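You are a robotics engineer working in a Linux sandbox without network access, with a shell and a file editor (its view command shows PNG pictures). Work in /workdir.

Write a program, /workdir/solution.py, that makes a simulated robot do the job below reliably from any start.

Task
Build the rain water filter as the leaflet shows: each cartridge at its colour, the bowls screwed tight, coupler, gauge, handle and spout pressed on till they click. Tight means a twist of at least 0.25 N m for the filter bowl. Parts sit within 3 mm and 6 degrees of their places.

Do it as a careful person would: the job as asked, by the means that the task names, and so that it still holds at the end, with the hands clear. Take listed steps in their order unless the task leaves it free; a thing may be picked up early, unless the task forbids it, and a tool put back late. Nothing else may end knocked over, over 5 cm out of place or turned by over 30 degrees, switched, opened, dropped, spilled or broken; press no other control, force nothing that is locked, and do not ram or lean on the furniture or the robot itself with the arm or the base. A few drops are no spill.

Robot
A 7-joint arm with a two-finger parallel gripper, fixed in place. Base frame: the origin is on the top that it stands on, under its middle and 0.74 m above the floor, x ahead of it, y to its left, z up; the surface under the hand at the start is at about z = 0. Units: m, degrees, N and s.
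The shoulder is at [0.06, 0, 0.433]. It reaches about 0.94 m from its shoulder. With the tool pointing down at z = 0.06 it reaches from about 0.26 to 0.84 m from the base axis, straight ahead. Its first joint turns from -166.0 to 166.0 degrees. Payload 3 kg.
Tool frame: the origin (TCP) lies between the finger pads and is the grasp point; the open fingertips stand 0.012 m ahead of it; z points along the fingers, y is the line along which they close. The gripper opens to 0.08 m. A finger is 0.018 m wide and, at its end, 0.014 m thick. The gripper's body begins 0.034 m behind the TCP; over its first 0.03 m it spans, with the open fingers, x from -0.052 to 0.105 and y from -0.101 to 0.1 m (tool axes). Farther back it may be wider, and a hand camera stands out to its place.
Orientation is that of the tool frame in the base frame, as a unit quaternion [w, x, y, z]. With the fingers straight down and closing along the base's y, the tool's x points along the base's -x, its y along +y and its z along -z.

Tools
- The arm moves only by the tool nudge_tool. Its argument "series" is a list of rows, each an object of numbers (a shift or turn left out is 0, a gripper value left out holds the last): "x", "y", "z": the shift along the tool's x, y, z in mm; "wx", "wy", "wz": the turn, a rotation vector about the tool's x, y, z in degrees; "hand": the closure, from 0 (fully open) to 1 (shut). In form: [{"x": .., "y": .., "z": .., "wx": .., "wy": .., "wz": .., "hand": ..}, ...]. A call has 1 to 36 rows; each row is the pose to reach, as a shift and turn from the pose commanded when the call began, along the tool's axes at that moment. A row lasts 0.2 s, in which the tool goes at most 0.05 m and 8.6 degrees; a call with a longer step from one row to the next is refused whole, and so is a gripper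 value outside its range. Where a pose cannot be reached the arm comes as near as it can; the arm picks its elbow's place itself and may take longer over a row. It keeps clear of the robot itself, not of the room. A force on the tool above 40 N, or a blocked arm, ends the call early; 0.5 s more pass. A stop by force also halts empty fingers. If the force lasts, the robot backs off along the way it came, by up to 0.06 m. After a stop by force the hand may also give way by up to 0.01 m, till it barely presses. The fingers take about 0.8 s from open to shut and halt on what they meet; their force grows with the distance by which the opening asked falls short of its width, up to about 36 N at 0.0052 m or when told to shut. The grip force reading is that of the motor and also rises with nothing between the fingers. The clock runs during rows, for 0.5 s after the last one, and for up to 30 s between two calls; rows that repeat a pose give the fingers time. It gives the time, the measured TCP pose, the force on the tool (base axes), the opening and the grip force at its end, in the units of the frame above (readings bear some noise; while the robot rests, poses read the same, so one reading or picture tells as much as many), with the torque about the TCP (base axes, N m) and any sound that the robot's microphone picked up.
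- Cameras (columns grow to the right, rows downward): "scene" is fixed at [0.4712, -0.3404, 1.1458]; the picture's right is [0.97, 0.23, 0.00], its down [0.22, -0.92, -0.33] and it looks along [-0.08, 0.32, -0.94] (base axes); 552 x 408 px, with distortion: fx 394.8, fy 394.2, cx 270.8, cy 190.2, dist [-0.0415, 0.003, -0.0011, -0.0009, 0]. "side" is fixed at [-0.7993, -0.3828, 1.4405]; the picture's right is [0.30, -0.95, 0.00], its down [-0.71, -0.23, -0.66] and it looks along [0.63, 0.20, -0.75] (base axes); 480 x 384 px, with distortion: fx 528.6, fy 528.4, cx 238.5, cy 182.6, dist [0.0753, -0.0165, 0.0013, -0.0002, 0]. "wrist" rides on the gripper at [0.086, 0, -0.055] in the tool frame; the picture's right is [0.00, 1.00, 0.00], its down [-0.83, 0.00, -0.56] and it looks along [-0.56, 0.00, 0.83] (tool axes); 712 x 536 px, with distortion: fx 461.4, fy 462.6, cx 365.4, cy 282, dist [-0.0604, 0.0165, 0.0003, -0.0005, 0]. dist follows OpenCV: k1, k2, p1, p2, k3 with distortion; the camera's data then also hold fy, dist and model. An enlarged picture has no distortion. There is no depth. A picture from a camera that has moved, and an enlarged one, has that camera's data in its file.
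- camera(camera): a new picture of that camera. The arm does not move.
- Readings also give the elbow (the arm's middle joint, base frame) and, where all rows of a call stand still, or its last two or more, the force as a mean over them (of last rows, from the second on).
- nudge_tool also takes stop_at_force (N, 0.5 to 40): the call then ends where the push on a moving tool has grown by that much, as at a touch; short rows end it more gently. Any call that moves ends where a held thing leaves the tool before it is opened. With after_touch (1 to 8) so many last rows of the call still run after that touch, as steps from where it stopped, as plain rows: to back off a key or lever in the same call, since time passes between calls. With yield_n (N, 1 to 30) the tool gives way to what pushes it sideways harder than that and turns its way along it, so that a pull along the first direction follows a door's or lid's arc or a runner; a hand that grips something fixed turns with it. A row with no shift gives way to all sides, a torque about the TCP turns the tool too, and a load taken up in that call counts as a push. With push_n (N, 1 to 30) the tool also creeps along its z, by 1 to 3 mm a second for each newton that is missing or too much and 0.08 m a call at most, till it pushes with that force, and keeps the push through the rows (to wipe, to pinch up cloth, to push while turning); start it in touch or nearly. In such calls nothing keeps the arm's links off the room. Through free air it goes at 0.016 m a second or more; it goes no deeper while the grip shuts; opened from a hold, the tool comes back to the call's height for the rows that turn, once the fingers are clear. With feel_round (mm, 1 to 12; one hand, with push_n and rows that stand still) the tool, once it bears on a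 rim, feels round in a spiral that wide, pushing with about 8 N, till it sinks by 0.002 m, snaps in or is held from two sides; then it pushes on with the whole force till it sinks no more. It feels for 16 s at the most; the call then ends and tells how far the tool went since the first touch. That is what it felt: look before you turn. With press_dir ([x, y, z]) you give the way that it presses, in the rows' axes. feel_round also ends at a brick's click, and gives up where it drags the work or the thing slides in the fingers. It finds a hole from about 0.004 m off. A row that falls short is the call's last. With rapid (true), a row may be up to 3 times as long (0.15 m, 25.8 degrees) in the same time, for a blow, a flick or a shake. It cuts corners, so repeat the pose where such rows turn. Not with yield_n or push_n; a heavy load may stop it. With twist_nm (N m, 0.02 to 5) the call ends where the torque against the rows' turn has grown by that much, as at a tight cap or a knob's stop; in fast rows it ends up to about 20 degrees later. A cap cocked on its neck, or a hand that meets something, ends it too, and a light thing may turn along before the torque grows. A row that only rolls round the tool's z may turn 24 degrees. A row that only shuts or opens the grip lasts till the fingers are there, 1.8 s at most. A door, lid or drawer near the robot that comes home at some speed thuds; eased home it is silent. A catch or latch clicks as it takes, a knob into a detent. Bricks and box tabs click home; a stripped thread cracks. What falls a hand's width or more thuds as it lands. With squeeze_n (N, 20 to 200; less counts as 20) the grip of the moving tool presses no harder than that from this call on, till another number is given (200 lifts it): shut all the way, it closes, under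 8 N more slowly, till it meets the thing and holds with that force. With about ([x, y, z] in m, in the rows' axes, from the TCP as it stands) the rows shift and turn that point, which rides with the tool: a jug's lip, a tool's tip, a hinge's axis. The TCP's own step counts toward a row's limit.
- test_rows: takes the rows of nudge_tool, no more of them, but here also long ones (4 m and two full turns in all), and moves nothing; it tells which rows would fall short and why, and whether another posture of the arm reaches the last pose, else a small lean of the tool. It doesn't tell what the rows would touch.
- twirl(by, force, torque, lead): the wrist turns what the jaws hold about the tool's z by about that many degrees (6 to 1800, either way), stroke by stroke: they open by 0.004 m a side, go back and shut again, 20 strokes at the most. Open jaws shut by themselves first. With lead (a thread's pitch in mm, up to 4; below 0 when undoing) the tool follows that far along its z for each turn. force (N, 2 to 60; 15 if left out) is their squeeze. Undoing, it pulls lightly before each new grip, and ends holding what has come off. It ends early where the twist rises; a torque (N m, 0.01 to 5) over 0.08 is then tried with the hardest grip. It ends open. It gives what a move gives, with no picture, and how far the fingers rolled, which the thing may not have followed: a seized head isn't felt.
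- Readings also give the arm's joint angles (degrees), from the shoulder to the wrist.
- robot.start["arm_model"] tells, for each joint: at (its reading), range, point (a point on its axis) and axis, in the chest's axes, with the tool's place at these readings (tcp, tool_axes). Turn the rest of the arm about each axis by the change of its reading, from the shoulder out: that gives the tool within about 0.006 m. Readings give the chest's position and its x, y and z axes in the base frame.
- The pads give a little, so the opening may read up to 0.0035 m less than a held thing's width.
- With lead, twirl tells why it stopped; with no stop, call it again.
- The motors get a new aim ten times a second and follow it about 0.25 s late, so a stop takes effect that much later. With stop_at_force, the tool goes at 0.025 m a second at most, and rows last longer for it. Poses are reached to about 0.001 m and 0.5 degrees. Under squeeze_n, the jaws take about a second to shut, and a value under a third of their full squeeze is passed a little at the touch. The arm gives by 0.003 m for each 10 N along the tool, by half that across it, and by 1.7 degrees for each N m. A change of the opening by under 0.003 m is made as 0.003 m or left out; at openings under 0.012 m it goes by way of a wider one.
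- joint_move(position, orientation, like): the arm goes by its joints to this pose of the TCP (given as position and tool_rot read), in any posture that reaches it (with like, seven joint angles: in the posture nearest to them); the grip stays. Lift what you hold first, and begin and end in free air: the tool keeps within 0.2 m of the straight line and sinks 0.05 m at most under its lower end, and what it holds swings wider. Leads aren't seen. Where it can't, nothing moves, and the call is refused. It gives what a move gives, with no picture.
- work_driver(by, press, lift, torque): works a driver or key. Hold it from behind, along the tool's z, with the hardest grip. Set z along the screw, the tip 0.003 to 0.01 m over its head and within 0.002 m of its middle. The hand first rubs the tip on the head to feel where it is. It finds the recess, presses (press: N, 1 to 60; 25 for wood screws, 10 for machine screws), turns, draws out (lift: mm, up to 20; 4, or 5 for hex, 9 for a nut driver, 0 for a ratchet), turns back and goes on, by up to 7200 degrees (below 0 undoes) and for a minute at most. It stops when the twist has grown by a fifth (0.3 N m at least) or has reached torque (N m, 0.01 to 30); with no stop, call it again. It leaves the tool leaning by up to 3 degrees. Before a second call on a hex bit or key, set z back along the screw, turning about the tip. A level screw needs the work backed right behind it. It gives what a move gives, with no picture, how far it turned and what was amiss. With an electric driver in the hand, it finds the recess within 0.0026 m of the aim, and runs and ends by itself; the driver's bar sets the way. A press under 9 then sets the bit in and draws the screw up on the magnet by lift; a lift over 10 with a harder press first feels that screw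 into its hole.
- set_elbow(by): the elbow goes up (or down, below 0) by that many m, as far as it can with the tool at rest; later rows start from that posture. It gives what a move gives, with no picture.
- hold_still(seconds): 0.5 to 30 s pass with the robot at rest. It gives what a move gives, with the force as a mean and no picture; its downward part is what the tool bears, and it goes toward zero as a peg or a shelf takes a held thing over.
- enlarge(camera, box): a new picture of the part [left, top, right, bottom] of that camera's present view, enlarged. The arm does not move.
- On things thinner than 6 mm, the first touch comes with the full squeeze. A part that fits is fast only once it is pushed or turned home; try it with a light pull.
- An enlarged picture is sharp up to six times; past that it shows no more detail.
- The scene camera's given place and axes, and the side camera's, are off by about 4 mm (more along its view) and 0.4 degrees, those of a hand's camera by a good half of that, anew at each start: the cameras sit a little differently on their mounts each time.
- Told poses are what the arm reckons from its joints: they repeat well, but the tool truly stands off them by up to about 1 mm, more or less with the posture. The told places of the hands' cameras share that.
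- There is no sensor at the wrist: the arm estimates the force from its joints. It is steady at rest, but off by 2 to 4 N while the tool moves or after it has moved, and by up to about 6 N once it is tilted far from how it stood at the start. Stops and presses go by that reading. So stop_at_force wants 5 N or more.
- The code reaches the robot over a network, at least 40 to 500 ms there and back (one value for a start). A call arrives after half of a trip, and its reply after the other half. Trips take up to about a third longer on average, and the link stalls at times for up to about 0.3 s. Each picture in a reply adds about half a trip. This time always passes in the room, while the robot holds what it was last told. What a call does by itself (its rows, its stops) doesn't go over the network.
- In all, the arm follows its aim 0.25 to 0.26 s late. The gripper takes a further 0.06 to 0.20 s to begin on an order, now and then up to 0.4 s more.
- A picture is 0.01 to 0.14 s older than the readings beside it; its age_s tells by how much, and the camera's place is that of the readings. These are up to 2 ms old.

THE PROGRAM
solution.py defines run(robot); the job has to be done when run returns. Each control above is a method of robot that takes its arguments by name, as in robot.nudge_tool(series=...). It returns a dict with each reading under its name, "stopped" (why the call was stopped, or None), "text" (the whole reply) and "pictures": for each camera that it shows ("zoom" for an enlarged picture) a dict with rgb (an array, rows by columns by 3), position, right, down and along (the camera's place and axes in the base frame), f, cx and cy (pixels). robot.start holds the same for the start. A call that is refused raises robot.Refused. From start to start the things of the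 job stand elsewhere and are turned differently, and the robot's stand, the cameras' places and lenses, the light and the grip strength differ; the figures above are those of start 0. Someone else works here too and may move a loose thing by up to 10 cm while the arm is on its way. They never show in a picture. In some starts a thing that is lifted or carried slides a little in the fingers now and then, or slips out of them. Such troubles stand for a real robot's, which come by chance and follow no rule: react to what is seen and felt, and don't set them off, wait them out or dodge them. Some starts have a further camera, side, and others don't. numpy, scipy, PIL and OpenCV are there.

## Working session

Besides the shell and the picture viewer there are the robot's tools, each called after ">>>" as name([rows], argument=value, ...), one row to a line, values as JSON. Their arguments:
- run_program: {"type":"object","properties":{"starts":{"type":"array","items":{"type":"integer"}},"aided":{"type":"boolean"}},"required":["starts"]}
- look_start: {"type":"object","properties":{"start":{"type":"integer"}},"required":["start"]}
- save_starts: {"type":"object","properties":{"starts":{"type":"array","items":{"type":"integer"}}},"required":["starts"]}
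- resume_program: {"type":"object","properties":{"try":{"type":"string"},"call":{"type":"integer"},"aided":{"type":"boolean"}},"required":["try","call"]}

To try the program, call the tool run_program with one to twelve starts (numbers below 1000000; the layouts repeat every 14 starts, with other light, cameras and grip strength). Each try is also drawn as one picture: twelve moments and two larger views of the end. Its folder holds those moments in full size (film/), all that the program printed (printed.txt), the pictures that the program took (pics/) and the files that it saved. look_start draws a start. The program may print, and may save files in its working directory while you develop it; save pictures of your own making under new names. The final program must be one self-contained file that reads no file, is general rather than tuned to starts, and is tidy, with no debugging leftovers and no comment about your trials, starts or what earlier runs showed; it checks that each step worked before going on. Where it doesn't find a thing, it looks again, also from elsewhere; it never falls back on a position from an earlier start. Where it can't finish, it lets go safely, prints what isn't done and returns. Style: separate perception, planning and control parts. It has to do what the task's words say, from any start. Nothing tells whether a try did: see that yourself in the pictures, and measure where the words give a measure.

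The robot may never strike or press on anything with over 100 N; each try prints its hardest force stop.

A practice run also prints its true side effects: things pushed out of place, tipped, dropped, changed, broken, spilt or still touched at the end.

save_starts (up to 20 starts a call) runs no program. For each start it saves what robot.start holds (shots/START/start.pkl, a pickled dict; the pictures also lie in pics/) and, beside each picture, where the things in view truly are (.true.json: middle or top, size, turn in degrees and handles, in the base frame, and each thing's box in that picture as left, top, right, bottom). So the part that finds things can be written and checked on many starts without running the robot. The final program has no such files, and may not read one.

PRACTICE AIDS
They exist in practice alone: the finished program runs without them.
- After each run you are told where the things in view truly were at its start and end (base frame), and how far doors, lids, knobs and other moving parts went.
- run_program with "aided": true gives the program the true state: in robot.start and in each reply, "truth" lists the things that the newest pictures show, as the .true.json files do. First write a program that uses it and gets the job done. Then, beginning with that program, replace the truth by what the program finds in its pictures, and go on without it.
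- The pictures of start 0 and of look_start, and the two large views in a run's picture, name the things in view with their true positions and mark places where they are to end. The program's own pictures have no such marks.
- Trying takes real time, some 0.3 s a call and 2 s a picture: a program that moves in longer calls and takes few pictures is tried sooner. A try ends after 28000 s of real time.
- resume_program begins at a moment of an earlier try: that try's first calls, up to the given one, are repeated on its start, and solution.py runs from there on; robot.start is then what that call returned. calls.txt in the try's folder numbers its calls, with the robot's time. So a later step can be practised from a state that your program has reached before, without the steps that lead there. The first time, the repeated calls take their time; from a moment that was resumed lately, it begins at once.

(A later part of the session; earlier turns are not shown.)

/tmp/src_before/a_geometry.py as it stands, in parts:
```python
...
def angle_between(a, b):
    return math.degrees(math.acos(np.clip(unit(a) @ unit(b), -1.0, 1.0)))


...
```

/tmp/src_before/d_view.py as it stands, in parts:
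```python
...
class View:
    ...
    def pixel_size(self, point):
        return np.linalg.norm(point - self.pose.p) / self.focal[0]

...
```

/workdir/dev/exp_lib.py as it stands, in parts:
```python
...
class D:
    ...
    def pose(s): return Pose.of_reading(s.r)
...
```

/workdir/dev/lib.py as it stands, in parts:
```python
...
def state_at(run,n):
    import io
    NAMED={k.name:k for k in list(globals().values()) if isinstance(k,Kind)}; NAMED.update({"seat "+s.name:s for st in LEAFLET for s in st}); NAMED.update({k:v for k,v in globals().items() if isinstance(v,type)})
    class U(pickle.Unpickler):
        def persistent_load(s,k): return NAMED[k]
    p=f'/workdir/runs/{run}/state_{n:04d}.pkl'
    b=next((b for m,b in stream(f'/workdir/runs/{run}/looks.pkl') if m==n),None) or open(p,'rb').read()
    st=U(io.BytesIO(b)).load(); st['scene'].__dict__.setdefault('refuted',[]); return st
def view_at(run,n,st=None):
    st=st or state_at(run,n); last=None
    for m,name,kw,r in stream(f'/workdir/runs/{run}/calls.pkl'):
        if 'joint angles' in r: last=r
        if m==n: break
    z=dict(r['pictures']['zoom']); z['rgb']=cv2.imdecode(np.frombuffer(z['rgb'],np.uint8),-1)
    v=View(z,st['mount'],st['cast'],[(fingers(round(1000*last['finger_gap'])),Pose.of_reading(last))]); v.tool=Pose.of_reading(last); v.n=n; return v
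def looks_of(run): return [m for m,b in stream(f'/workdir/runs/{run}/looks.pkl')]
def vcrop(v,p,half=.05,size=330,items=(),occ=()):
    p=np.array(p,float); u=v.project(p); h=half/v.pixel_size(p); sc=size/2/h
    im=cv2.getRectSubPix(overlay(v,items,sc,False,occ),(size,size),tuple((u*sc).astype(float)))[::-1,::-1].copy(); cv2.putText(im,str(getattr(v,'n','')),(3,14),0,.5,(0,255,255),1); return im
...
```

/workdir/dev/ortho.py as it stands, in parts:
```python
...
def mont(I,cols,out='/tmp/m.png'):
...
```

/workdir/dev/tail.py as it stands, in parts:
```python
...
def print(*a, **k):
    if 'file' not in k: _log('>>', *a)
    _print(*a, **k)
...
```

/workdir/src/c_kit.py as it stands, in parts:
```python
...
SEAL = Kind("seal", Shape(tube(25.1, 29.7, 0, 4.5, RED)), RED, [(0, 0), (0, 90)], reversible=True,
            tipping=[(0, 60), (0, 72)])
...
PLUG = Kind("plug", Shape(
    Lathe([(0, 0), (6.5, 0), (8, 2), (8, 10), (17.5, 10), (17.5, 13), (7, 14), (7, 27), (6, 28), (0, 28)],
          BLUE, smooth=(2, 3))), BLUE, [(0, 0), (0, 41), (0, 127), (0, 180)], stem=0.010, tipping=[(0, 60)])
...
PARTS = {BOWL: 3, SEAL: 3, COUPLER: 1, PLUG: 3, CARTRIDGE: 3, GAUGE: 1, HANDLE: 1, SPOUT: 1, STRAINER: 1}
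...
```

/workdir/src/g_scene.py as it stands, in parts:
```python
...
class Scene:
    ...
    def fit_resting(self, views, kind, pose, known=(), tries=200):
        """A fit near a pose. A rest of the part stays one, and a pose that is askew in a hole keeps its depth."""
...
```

View /tmp/m.png

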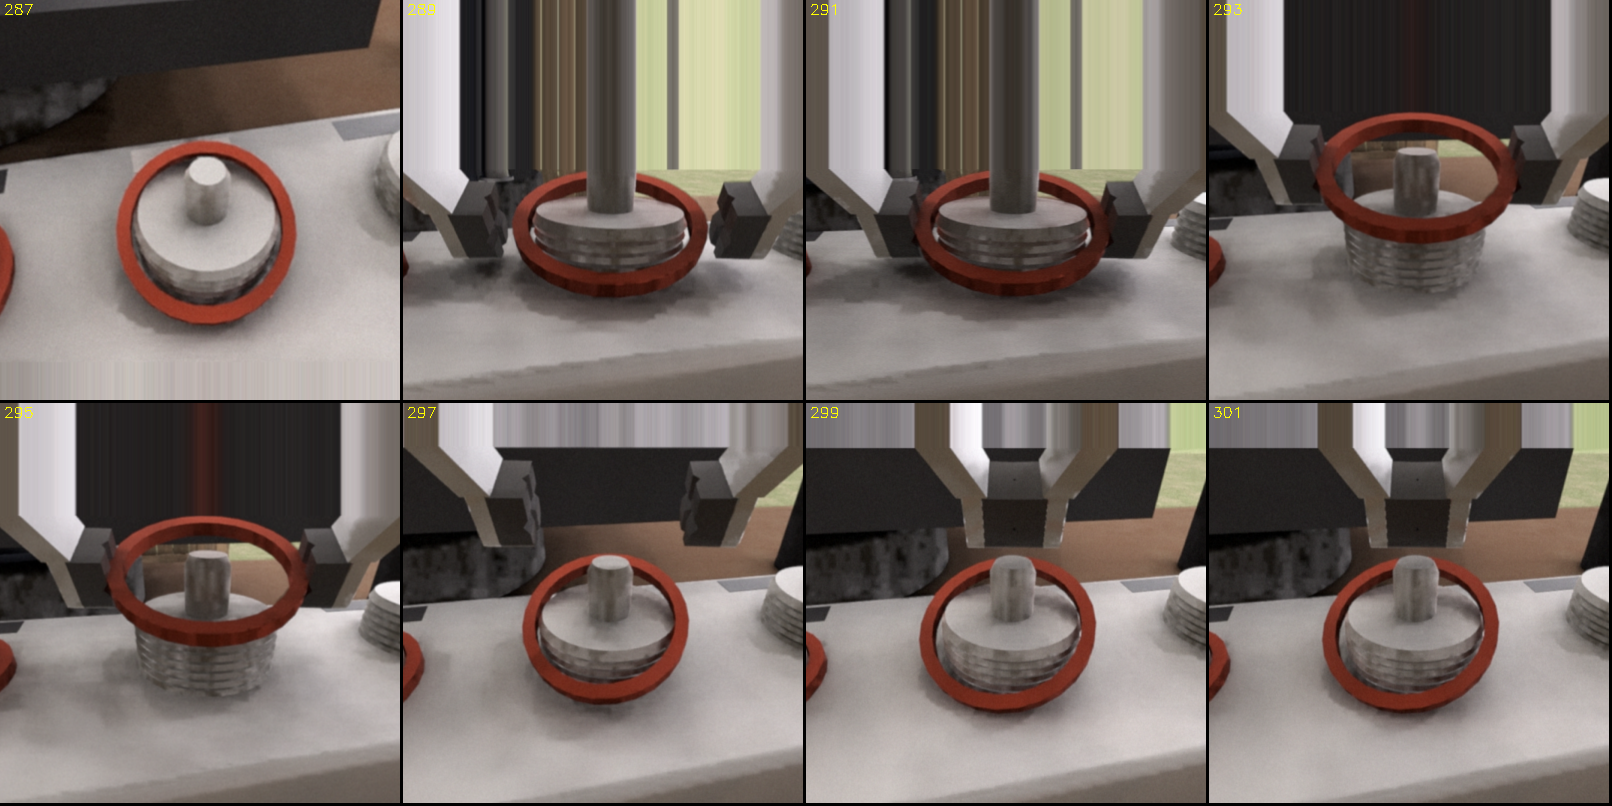

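```bash
cd /workdir && cat > /tmp/a.py <<'E'
exec(open('/workdir/dev/lib.py').read())
run='047_start105'
L=[n for n in looks_of(run) if n<660]
ims=[]
for n in (405,490,492,496,498,502,645):
    n=min(L,key=lambda m:abs(m-n)); st=state_at(run,n); v=view_at(run,n,st)
    ims.append(vcrop(v,(0,-0.47,0.01),half=.07,size=330))
    print(n,[(t.kind.name,(t.centre*1000).round().tolist()) for t in st['scene'].things if t.kind in (PLUG,SEAL)])
mont(ims,4)
E
python /tmp/a.py; sed -n 175,470p src/h_plan.py
```

```text
405 [('seal', [214.0, 25.0, 50.0]), ('seal', [330.0, -49.0, 18.0]), ('plug', [411.0, -208.0, 14.0]), ('plug', [366.0, -322.0, 14.0])]
490 [('seal', [214.0, 25.0, 50.0]), ('seal', [0.0, -470.0, 152.0]), ('plug', [411.0, -208.0, 14.0]), ('plug', [366.0, -322.0, 14.0])]
492 [('seal', [214.0, 25.0, 50.0]), ('seal', [1.0, -470.0, 18.0]), ('plug', [411.0, -208.0, 14.0]), ('plug', [366.0, -322.0, 14.0])]
498 [('seal', [214.0, 25.0, 50.0]), ('plug', [411.0, -208.0, 14.0]), ('plug', [366.0, -322.0, 14.0])]
498 [('seal', [214.0, 25.0, 50.0]), ('plug', [411.0, -208.0, 14.0]), ('plug', [366.0, -322.0, 14.0])]
502 [('seal', [214.0, 25.0, 50.0]), ('plug', [411.0, -208.0, 14.0]), ('plug', [366.0, -322.0, 14.0]), ('seal', [-0.0, -471.0, 2.0]), ('plug', [-0.0, -466.0, 14.0])]
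645 [('seal', [214.0, 25.0, 50.0]), ('plug', [411.0, -208.0, 14.0]), ('plug', [366.0, -322.0, 14.0]), ('seal', [-0.0, -471.0, 2.0]), ('plug', [1.0, -466.0, 14.0])]
                 if np.linalg.norm(other(kind.shape.points(0.004)) - FOOT, axis=1).min() > FOOT_RADIUS + 0.007), pose)


class Station:
    """A tool pose among the things, with ways down to it from a posture in free air.

    The empty hand comes by way of the pose aside, a hand that holds the part by way of the pose above.
    The work is what the tool does there: further poses that it goes through.
    """

    def __init__(self, grasp, pose, back=0.0, rise=0.0, work=()):
        self.grasp, self.pose, self.back, self.rise, self.work = grasp, pose, back, rise, list(work)
        self.tool = pose @ grasp.pose
        self.aside, self.above = self.tool.ahead(-back), self.tool.shifted(Z * rise)
        self.top = self.aside.shifted(Z * rise)
        self.posture, self.cost = None, np.inf

    def at(self, pose, grasp=None):
        """The same station for the part at another pose."""
        station = Station(grasp or self.grasp, pose, self.back, self.rise)
        station.posture = self.posture
        return station


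class Transfer:
    """One pick and one place of a part with the same grasp."""

    def __init__(self, pick, place):
        self.pick, self.place = pick, place
        self.cost = pick.grasp.cost + pick.cost + place.cost


class Options:
    """The tool poses of some grasps (rows) at some poses of a part (columns), with their costs as far as known.

    The moves are those that the tool is to make from there, as transforms of the base frame.
    """

    def __init__(self, planner, some_grasps, poses, wanted=True, moves=(), slack=np.inf):
        self.planner, self.grasps, self.poses, self.moves = planner, some_grasps, poses, moves
        (grasp_R, grasp_p), (part_R, part_p) = stacked([grasp.pose for grasp in some_grasps]), stacked(poses)
        self.R, self.p = part_R @ grasp_R[:, None], np.einsum("pij,gj->gpi", part_R, grasp_p) + part_p
        openings = np.array([grasp.opening for grasp in some_grasps])
        self.hand_costs = np.zeros(self.p.shape[:2]) + np.where(wanted, 0.0, np.inf).reshape(-1, 1)
        slack = min(some_grasps[0].slack, slack)
        for move, opening in itertools.product([Pose(), *moves], np.unique(openings)):
            some = (openings == opening)[:, None] & (self.hand_costs < np.inf)
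            costs = planner.hand_costs(move.R @ self.R[some], move(self.p[some]), opening, slack)
            self.hand_costs[some] = np.maximum(self.hand_costs[some], costs)
        self.costs, self.stations = self.hand_costs.copy(), {}

    def best(self, row):
        """The cheapest station of a grasp if that is settled; else one more of them is worked out."""
        cell = row, self.costs[row].argmin()
        if cell in self.stations:
            return self.stations[cell]
        station = self.stations[cell] = self.planner.station(self.grasps[row], self.poses[cell[1]], self.moves)
        alike = ((self.R * self.R[cell]).sum((2, 3)) > 2.9) & (np.linalg.norm(self.p - self.p[cell], axis=-1) < 0.03)
        self.costs[alike] = np.maximum(self.costs, self.hand_costs + 0.9 * min(station.cost, 4.0))[alike]
        station.cost += self.hand_costs[cell]
        for known, other in self.stations.items():
            self.costs[known] = other.cost
        return None


def cheapest(options, limit=14.0):
    """The stations, one from each set of options, that share a grasp and cost the least; or None."""
    own = np.array([grasp.cost for grasp in options[0].grasps])
    for _ in range(150):
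        totals = own + sum(some.costs.min(1) for some in options)
        if totals.min() > limit:
            break
        stations = list(itertools.takewhile(bool, (some.best(totals.argmin()) for some in options)))
        if len(stations) == len(options):
            return stations
    return None


class Planner:
    """Chooses grasps, postures and routes in the scene as it is now. The part in question is no obstacle."""

    def __init__(self, arm, scene, part=None, shunned=(), ignored=()):
        self.arm, self.scene, self.part, self.space = arm, scene, part, Space(scene, (part, *ignored))
        self.shunned = shunned  # postures that have failed
        self.random = scene.random
        self.free_air = 0.15 if scene.of(SPOUT) else 0.2  # no thing in an unknown place is this high
        ball = unit(np.array([v for v in itertools.product((-1, -0.4, 0, 0.4, 1), repeat=3) if max(map(abs, v)) == 1]))
        self.ball = ball[ball[:, 2] < 0.1][::2]

    def arm_room(self, q, tool_points):
        """The room that the links keep from the things, and the wrist and points on the tool from the robot itself."""
        origins, rotations = self.arm.frames(q)
        middles = np.stack([origins[:, link] + rotations[:, link] @ np.array(middle) / 1000
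                            for link, middle, _ in ARM_BALLS], 1)
        radii = np.array([radius for _, _, radius in ARM_BALLS]) / 1000
        room = self.space.room((middles[:, :, None] + radii[:, None, None] * self.ball).reshape(len(q), -1, 3))
        points = np.float32(np.hstack([placed(tool_points, rotations[:, -1], origins[:, -1]), middles[:, WRIST_BALLS]]))
        radii = np.concatenate([np.zeros(len(tool_points)), radii[WRIST_BALLS]])
        room = np.minimum(room, (np.linalg.norm(points - FOOT, axis=-1) - radii).min(1) - FOOT_RADIUS)
        shoulder, axle = origins[:, 0], 0.07 * rotations[:, 1, :, 2]
        for start, end, radius in ((shoulder - 0.25 * Z, shoulder, 0.06), (shoulder - axle, shoulder + axle, 0.058),
                                   (shoulder, origins[:, 2], 0.06)):
            arms, span = points - np.float32(start[:, None]), np.float32(end - start)[:, None]
            share = np.clip((arms * span).sum(-1, keepdims=True) / (span * span).sum(-1, keepdims=True), 0, 1)
            gaps = np.linalg.norm(arms - share * span, axis=-1) - radii
            room = np.minimum(room, gaps.min(1) - radius - SELF_MARGIN)
        return room

    def posture_costs(self, q):
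        """Low for an upright elbow, a plain wrist, and joints well inside their ranges."""
        margin = self.arm.margin(q)
        straight_wrist = np.maximum(1 - np.abs(q[:, 5]) / 20, 0) * np.abs(np.sin(np.radians(q[:, 4])))
        costs = ((np.abs(q[:, 2]) + np.abs(q[:, 4])) / 150 + np.maximum(12 - margin, 0) ** 2 / 60 + straight_wrist
                 + np.maximum(50 - q[:, 3], 0) ** 2 / 200 + np.maximum(-45 - q[:, 1], 0) / 20)
        for failed in self.shunned:
            costs += 2 * np.maximum(1 - np.abs(q - failed).max(1) / 40, 0)
        return np.where(margin > 2.5, costs, np.inf)

    def hand_costs(self, R, p, gap, slack=0.0):
        """What tilt and narrowness cost at tool poses; infinite where the hand does not fit."""
        tilt = np.degrees(np.arccos(np.clip(-R[:, 2, 2], -1, 1)))
        costs = 1.2 * (1 + R[:, 2, 2]) + 0.006 * tilt + 3 * np.abs(R[:, 2, 1])
        wrist = np.linalg.norm(p - R[:, :, 2] * self.arm.FLANGE.p[2] - self.arm.shoulder, axis=1)
        costs[(R[:, 2, 2] > 0.1) | (np.abs(R[:, 2, 1]) > 0.55) | (wrist > 0.8)] = np.inf
        jaws = fingers(round(1000 * gap))
        for points, lift, above, least, weight in ((HAND.points(0.04), 0.0, 0.7, 0.004, 0.0),
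                                                   (jaws.points(0.004), slack, 0.0, 0.002, 0.005),
                                                   (HAND.points(0.008), 0.0, 0.7, 0.004, 0.005)):
            some = np.flatnonzero(costs < np.inf)
            for chunk in np.array_split(some, 1 + len(some) // 200):
                room = self.space.room(placed(points, R[chunk], p[chunk] + lift * Z), above)
                costs[chunk] += narrowness(room, least, weight)
        return costs

    def best_posture(self, way, extra=lambda q: 0.0, carried=np.zeros((0, 3)), by_feel=False):
        """The posture at the first of some tool poses from which the arm follows them best, and its cost.

        For work by feel, the arm should feel well on the later part of the way.
        """
        first = self.arm.postures(way[0], 4.0)
        costs = self.posture_costs(first)
        first = q = first[costs < np.inf]
        costs, traced = costs[costs < np.inf], [q]
        for pose in [pose for start, end in zip(way, way[1:]) for pose in start.line_to(end, 0.04, 12)]:
            q, there = self.arm.follow(q, pose)
            smooth = np.abs(q - traced[-1]).max(1) < 30
            costs = np.where(there & smooth, np.maximum(costs, self.posture_costs(q)), np.inf)
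            traced.append(q)
        costs = costs + extra(first)
        if by_feel and len(q):
            costs += np.max([np.maximum(self.arm.numbness(q) - 23, 0) for q in traced[len(traced) // 3::2]], 0) / 4
        some = np.argsort(costs)[:min(24, np.isfinite(costs).sum())]
        if len(some) == 0:
            return None, np.inf
        room = self.arm_room(np.array(traced)[:, some].reshape(-1, 7), np.concatenate([HAND.points(0.04), carried]))
        costs = costs[some] + narrowness(room.reshape(-1, len(some)).min(0), 0.004, 0.008)
        return first[some[costs.argmin()]], costs.min()

    def station(self, grasp, pose, moves=()):
        """The station for a grasp of the part at a pose; its cost is infinite if there is no way to it."""
        shape, tool = self.part.kind.shape, pose @ grasp.pose
        work = [move @ tool for move in moves]
        carried = np.concatenate([fingers(round(1000 * grasp.opening)).corners,
                                  grasp.pose.inverse()(shape.points(shape.size / 2))])
        for back in (0.0, BACK_OFF) if len(self.arm.postures(tool, 4.0)) else ():
            aside, part = tool.ahead(-back)(open_hand(grasp.opening)), pose(shape.points(0.008))
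            lowest = aside[:, 2].min()
            if not grasp.slack and (self.space.sunk(aside, 0) > 0 or catches(aside, shape, pose)):
                continue
            beneath = self.space.maps[2][self.space.cells(part)].max() if grasp.carries else 0.0
            least = max(0.05, 0.025 + part[:, 2].max() - lowest, 0.025 + beneath - part[:, 2].min())
            ample = max(least + grasp.carries * sag(self.part.kind), self.free_air - lowest, 0.08)
            for rise, cost in ((ample, 0.0), (least, 0.4)):
                station = Station(grasp, pose, back, min(rise, 0.17), work)
                way = [station.top, station.aside, tool] + (work or [station.above, station.top] * (back > 0))
                station.posture, station.cost = self.best_posture(way, lambda q: cost, carried, bool(work))
                if station.cost < np.inf:
                    return station
        return Station(grasp, pose)

    def reach(self, some_grasps, poses, moves=()):
        """The cheapest station of one of some grasps at one of some poses of the part, or None."""
        stations = cheapest([Options(self, some_grasps, poses, moves=moves)])
        return stations and stations[0]

    def transfer(self, start, goals, inserting=False, limit=14.0, moves=()):
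        """The cheapest transfer of the part from a pose to one of some poses, or None."""
        some = [grasp for grasp in grasps(self.part.kind) if grasp.inserts or not inserting]
        picks = Options(self, some, self.part.kind.alike(start), slack=PICK_SLACK)
        stations = cheapest([picks, Options(self, some, goals, picks.costs.min(1) < np.inf, moves)], limit)
        return stations and Transfer(*stations)

    def free_spots(self, count=3):
        """Places on the table, within easy reach, with the most room about them."""
        taken = np.uint8(self.space.maps[0] < 0.001)
        outside = np.zeros_like(taken)
        cv2.fillConvexPoly(outside, np.int32(self.space.cells(self.scene.table)[::-1]).T, 1)
        room = cv2.distanceTransform(taken & outside, cv2.DIST_L2, 5)[::5, ::5] * Space.CELL
        spots = np.dstack([*np.indices(room.shape)[::-1] * 5 * Space.CELL + Space.CORNER[:, None, None], 0 * room])
        reach = np.linalg.norm((spots - self.arm.shoulder)[..., :2], axis=-1)
        merit = np.minimum(room, 0.13) - 0.5 * np.abs(reach - 0.5)
        merit -= 0.05 * np.linalg.norm(spots - self.part.centre, axis=-1) + (room < self.part.kind.shape.size + 0.01)
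        chosen = []
        while len(chosen) < count and merit.max() > -0.5:
            chosen.append(spots.reshape(-1, 3)[merit.argmax()])
            merit[np.linalg.norm(spots - chosen[-1], axis=-1) < 0.12] = -1.0
        return chosen

    def resting(self, rest, spot):
        """The poses in which the part has a certain rest at a spot on the table."""
        kind = self.part.kind
        centred = rest.shifted(-rest.R @ kind.shape.centre * (1, 1, 0))
        poses = [Pose(spot, turn(Z, yaw)) @ centred for yaw in range(0, 360, 20)]
        if kind.round and rest.axis[2] < 0.99:
            return [pose @ twin for pose in poses[::2] for twin in kind.twins[::6]]
        return poses

    def parkings(self):
        """Sets of poses in which the part can be left, in its own hole or at free spots; the upright ones first."""
        kind, spots = self.part.kind, self.free_spots()
        if kind in self.scene.sockets:
            yield [[self.scene.sockets[kind] @ Pose(R=turn(Z, yaw)) for yaw in range(0, 360, 20)]]
        for rest in sorted(kind.rests + kind.tipping, key=lambda rest: -rest.axis[2]):
            if spots:
                yield [self.resting(rest, spot) for spot in spots]

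    def next_transfer(self, seat, start=None):
        """The transfer to make now, and the cost of all: to the seat, or to a place that leads there."""
        kind, start = self.part.kind, start or self.part.pose
        best = self.transfer(start, kind.alike(seat), True)
        limit = best.cost if best else 24.0
        for parking in self.parkings() if limit > 4.5 else ():
            gain = parking[0][0].axis[2] - start.axis[2]
            for poses in parking if limit > 4.5 and gain > -0.1 else ():
                first = self.transfer(start, poses, limit=limit - 2.5)
                if first:
                    then = self.transfer(first.place.pose, kind.alike(seat), True)
                    back = not then and self.transfer(seat, poses, True)
                    other = back and self.transfer(start, kind.alike(back.place.pose))
                    first, then = (other, back) if other else (first, then)
                    cost = first.cost + 1.5 + (then.cost if then else 8.0)
                    if cost < limit and (then or gain > 0.1):
                        best, limit = first, cost
                    break
        return best, limit

    def out_of_the_way(self, point, limit):
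        """The cheapest transfer that leaves the part farther from a point, as upright as may be; or None."""
        def distance(pose):
            return np.linalg.norm((pose(self.part.kind.shape.centre) - point)[:2])

        for parking in self.parkings():
            least = max(distance(self.part.pose), max(map(distance, parking[0])) - 0.025) + 0.01
            poses = [pose for pose in parking[0] if distance(pose) > least]
            transfer = poses and self.transfer(self.part.pose, poses, limit=limit)
            if transfer:
                return transfer
        return None

    def put_down(self, grasp):
        """A station at which the held part can be left, as upright as may be. At worst it is left to tip over."""
        held = self.part.kind.on_level(self.part.pose.R)
        for poses in itertools.chain(*self.parkings(), (self.resting(held, spot) for spot in self.free_spots())):
            station = self.reach([grasp], poses)
            if station:
                return station
        return None

    def pressing(self, pose):
        """A station from which two fingers press the seal down to a pose; one of them on its high side if it tilts."""
        tilt = self.part.pose.axis * (1, 1, 0)
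        along = [twin for twin in SEAL.alike(pose) if abs(twin.R[:, 1] @ tilt) > max(0.8 * np.linalg.norm(tilt), 0.08)]
        return (along and self.reach(SEAL_PRESSES, along)) or self.reach(SEAL_PRESSES, SEAL.alike(pose))

    def screwing(self, pose):
        """A station from which the hand turns a bowl clockwise, by as long a stroke as there is room for."""
        best = None
        for stroke in (150, 105, 75, 45, 30):
            moves = [Pose().turned(turn(Z, -angle), pose.p) for angle in range(15, stroke + 1, 15)]
            station = self.reach(BOWL_TURNS, BOWL.alike(pose), moves)
            if station:
                station.cost += station.grasp.cost + 90 / stroke
                best = station if best is None or station.cost < best.cost else best
        return best

    def pushing(self, seat=None):
        """A station from which the shut fingers push the part into the open; with a seat, so that it can go there."""
        def cost(way):
            rooms = [self.space.room((points + way + lift * Z)[None], 0.0)[0] for lift in (0.04, 0.002)]
            return np.linalg.norm(way) / 4 + self.random.normal(0, 0.002) - sum(rooms)

        start, centre = self.part.pose, self.part.centre
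        points = start(self.part.kind.shape.points(0.003))
        core, low, top = points - 0.004 * unit(points - centre) + 0.002 * Z, points[:, 2].min(), points[:, 2].max()
        ways = [length * heading(angle) for length in (0.035, 0.07, 0.11) for angle in range(0, 360, 15)]
        farthest = max(np.linalg.norm(centre - self.arm.shoulder) - 0.01, 0.8)
```

View /tmp/m.png

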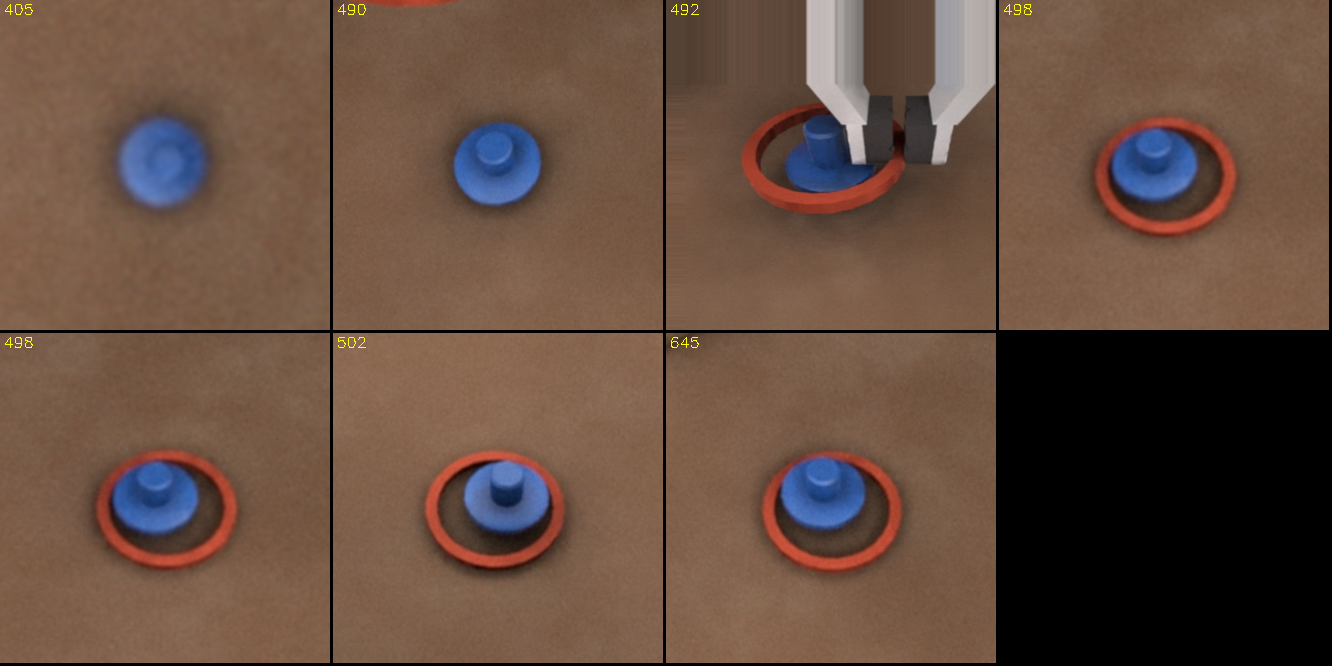

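```bash
cd /workdir && cat > /tmp/a.py <<'E'
exec(open('/workdir/dev/lib.py').read())
run='047_start105'
L=[n for n in looks_of(run) if 300<n<1000]
ims=[]; prev=None
for n in L:
    st=state_at(run,n); T=[t for t in st['scene'].things if t.kind in PARTS and not t.fixed and t is not st['held'] and t.kind is not SEAL]
    if prev:
        for t in prev[1]:
            if not any(o.kind is t.kind and np.linalg.norm(o.centre-t.centre)<0.02 for o in T) and not t.doubtful:
                v=view_at(run,prev[0],prev[2]); S=prev[2]['scene']
                print(prev[0],t.kind.name,(t.centre*1000).round(),'px %.1f'%(v.pixel_size(t.centre)*1000),'off axis %.0f'%angle_between(v.pose.axis,t.centre-v.pose.p),'elev %.0f'%(90-angle_between(Z,v.pose.p-t.centre)),'%.2f'%S.fit_resting([v],t.kind,t.pose,[t]).support)
                ims.append(vcrop(v,t.centre,half=.09,size=260,items=[t.body]))
    prev=(n,T,st)
mont(ims[:18],6)
E
python /tmp/a.py
```

```text
358 plug [   0. -470.   14.] px 2.1 off axis 41 elev 17 0.19
420 plug [  -1. -470.   14.] px 2.1 off axis 40 elev 17 0.14
580 bowl [438. 413.  66.] px 2.2 off axis 34 elev 10 0.09
593 plug [   0. -467.   14.] px 2.1 off axis 41 elev 17 0.20
651 bowl [209. 584.  30.] px 2.3 off axis 40 elev 14 0.10
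651 cartridge [211. 435.  45.] px 2.0 off axis 37 elev 15 0.11
665 plug [  -0. -467.   14.] px 2.2 off axis 34 elev 16 0.03
723 cartridge [211. 435.  45.] px 2.0 off axis 38 elev 15 0.12
723 bowl [213. 584.  30.] px 2.3 off axis 40 elev 14 0.08
737 plug [  -0. -466.   14.] px 2.2 off axis 34 elev 16 0.04
796 cartridge [211. 435.  45.] px 2.0 off axis 37 elev 15 0.08
796 bowl [212. 584.  30.] px 2.3 off axis 40 elev 14 0.10
812 plug [  -3. -468.   14.] px 2.1 off axis 40 elev 17 0.17
871 cartridge [211. 435.  45.] px 2.0 off axis 37 elev 15 0.11
871 bowl [209. 582.  30.] px 2.3 off axis 40 elev 14 0.12
882 plug [  -0. -467.   14.] px 2.1 off axis 40 elev 17 0.19
940 cartridge [211. 435.  45.] px 2.0 off axis 38 elev 15 0.13
940 bowl [212. 584.  30.] px 2.3 off axis 40 elev 14 0.15
951 plug [  -0. -467.   14.] px 2.1 off axis 40 elev 17 0.12
```

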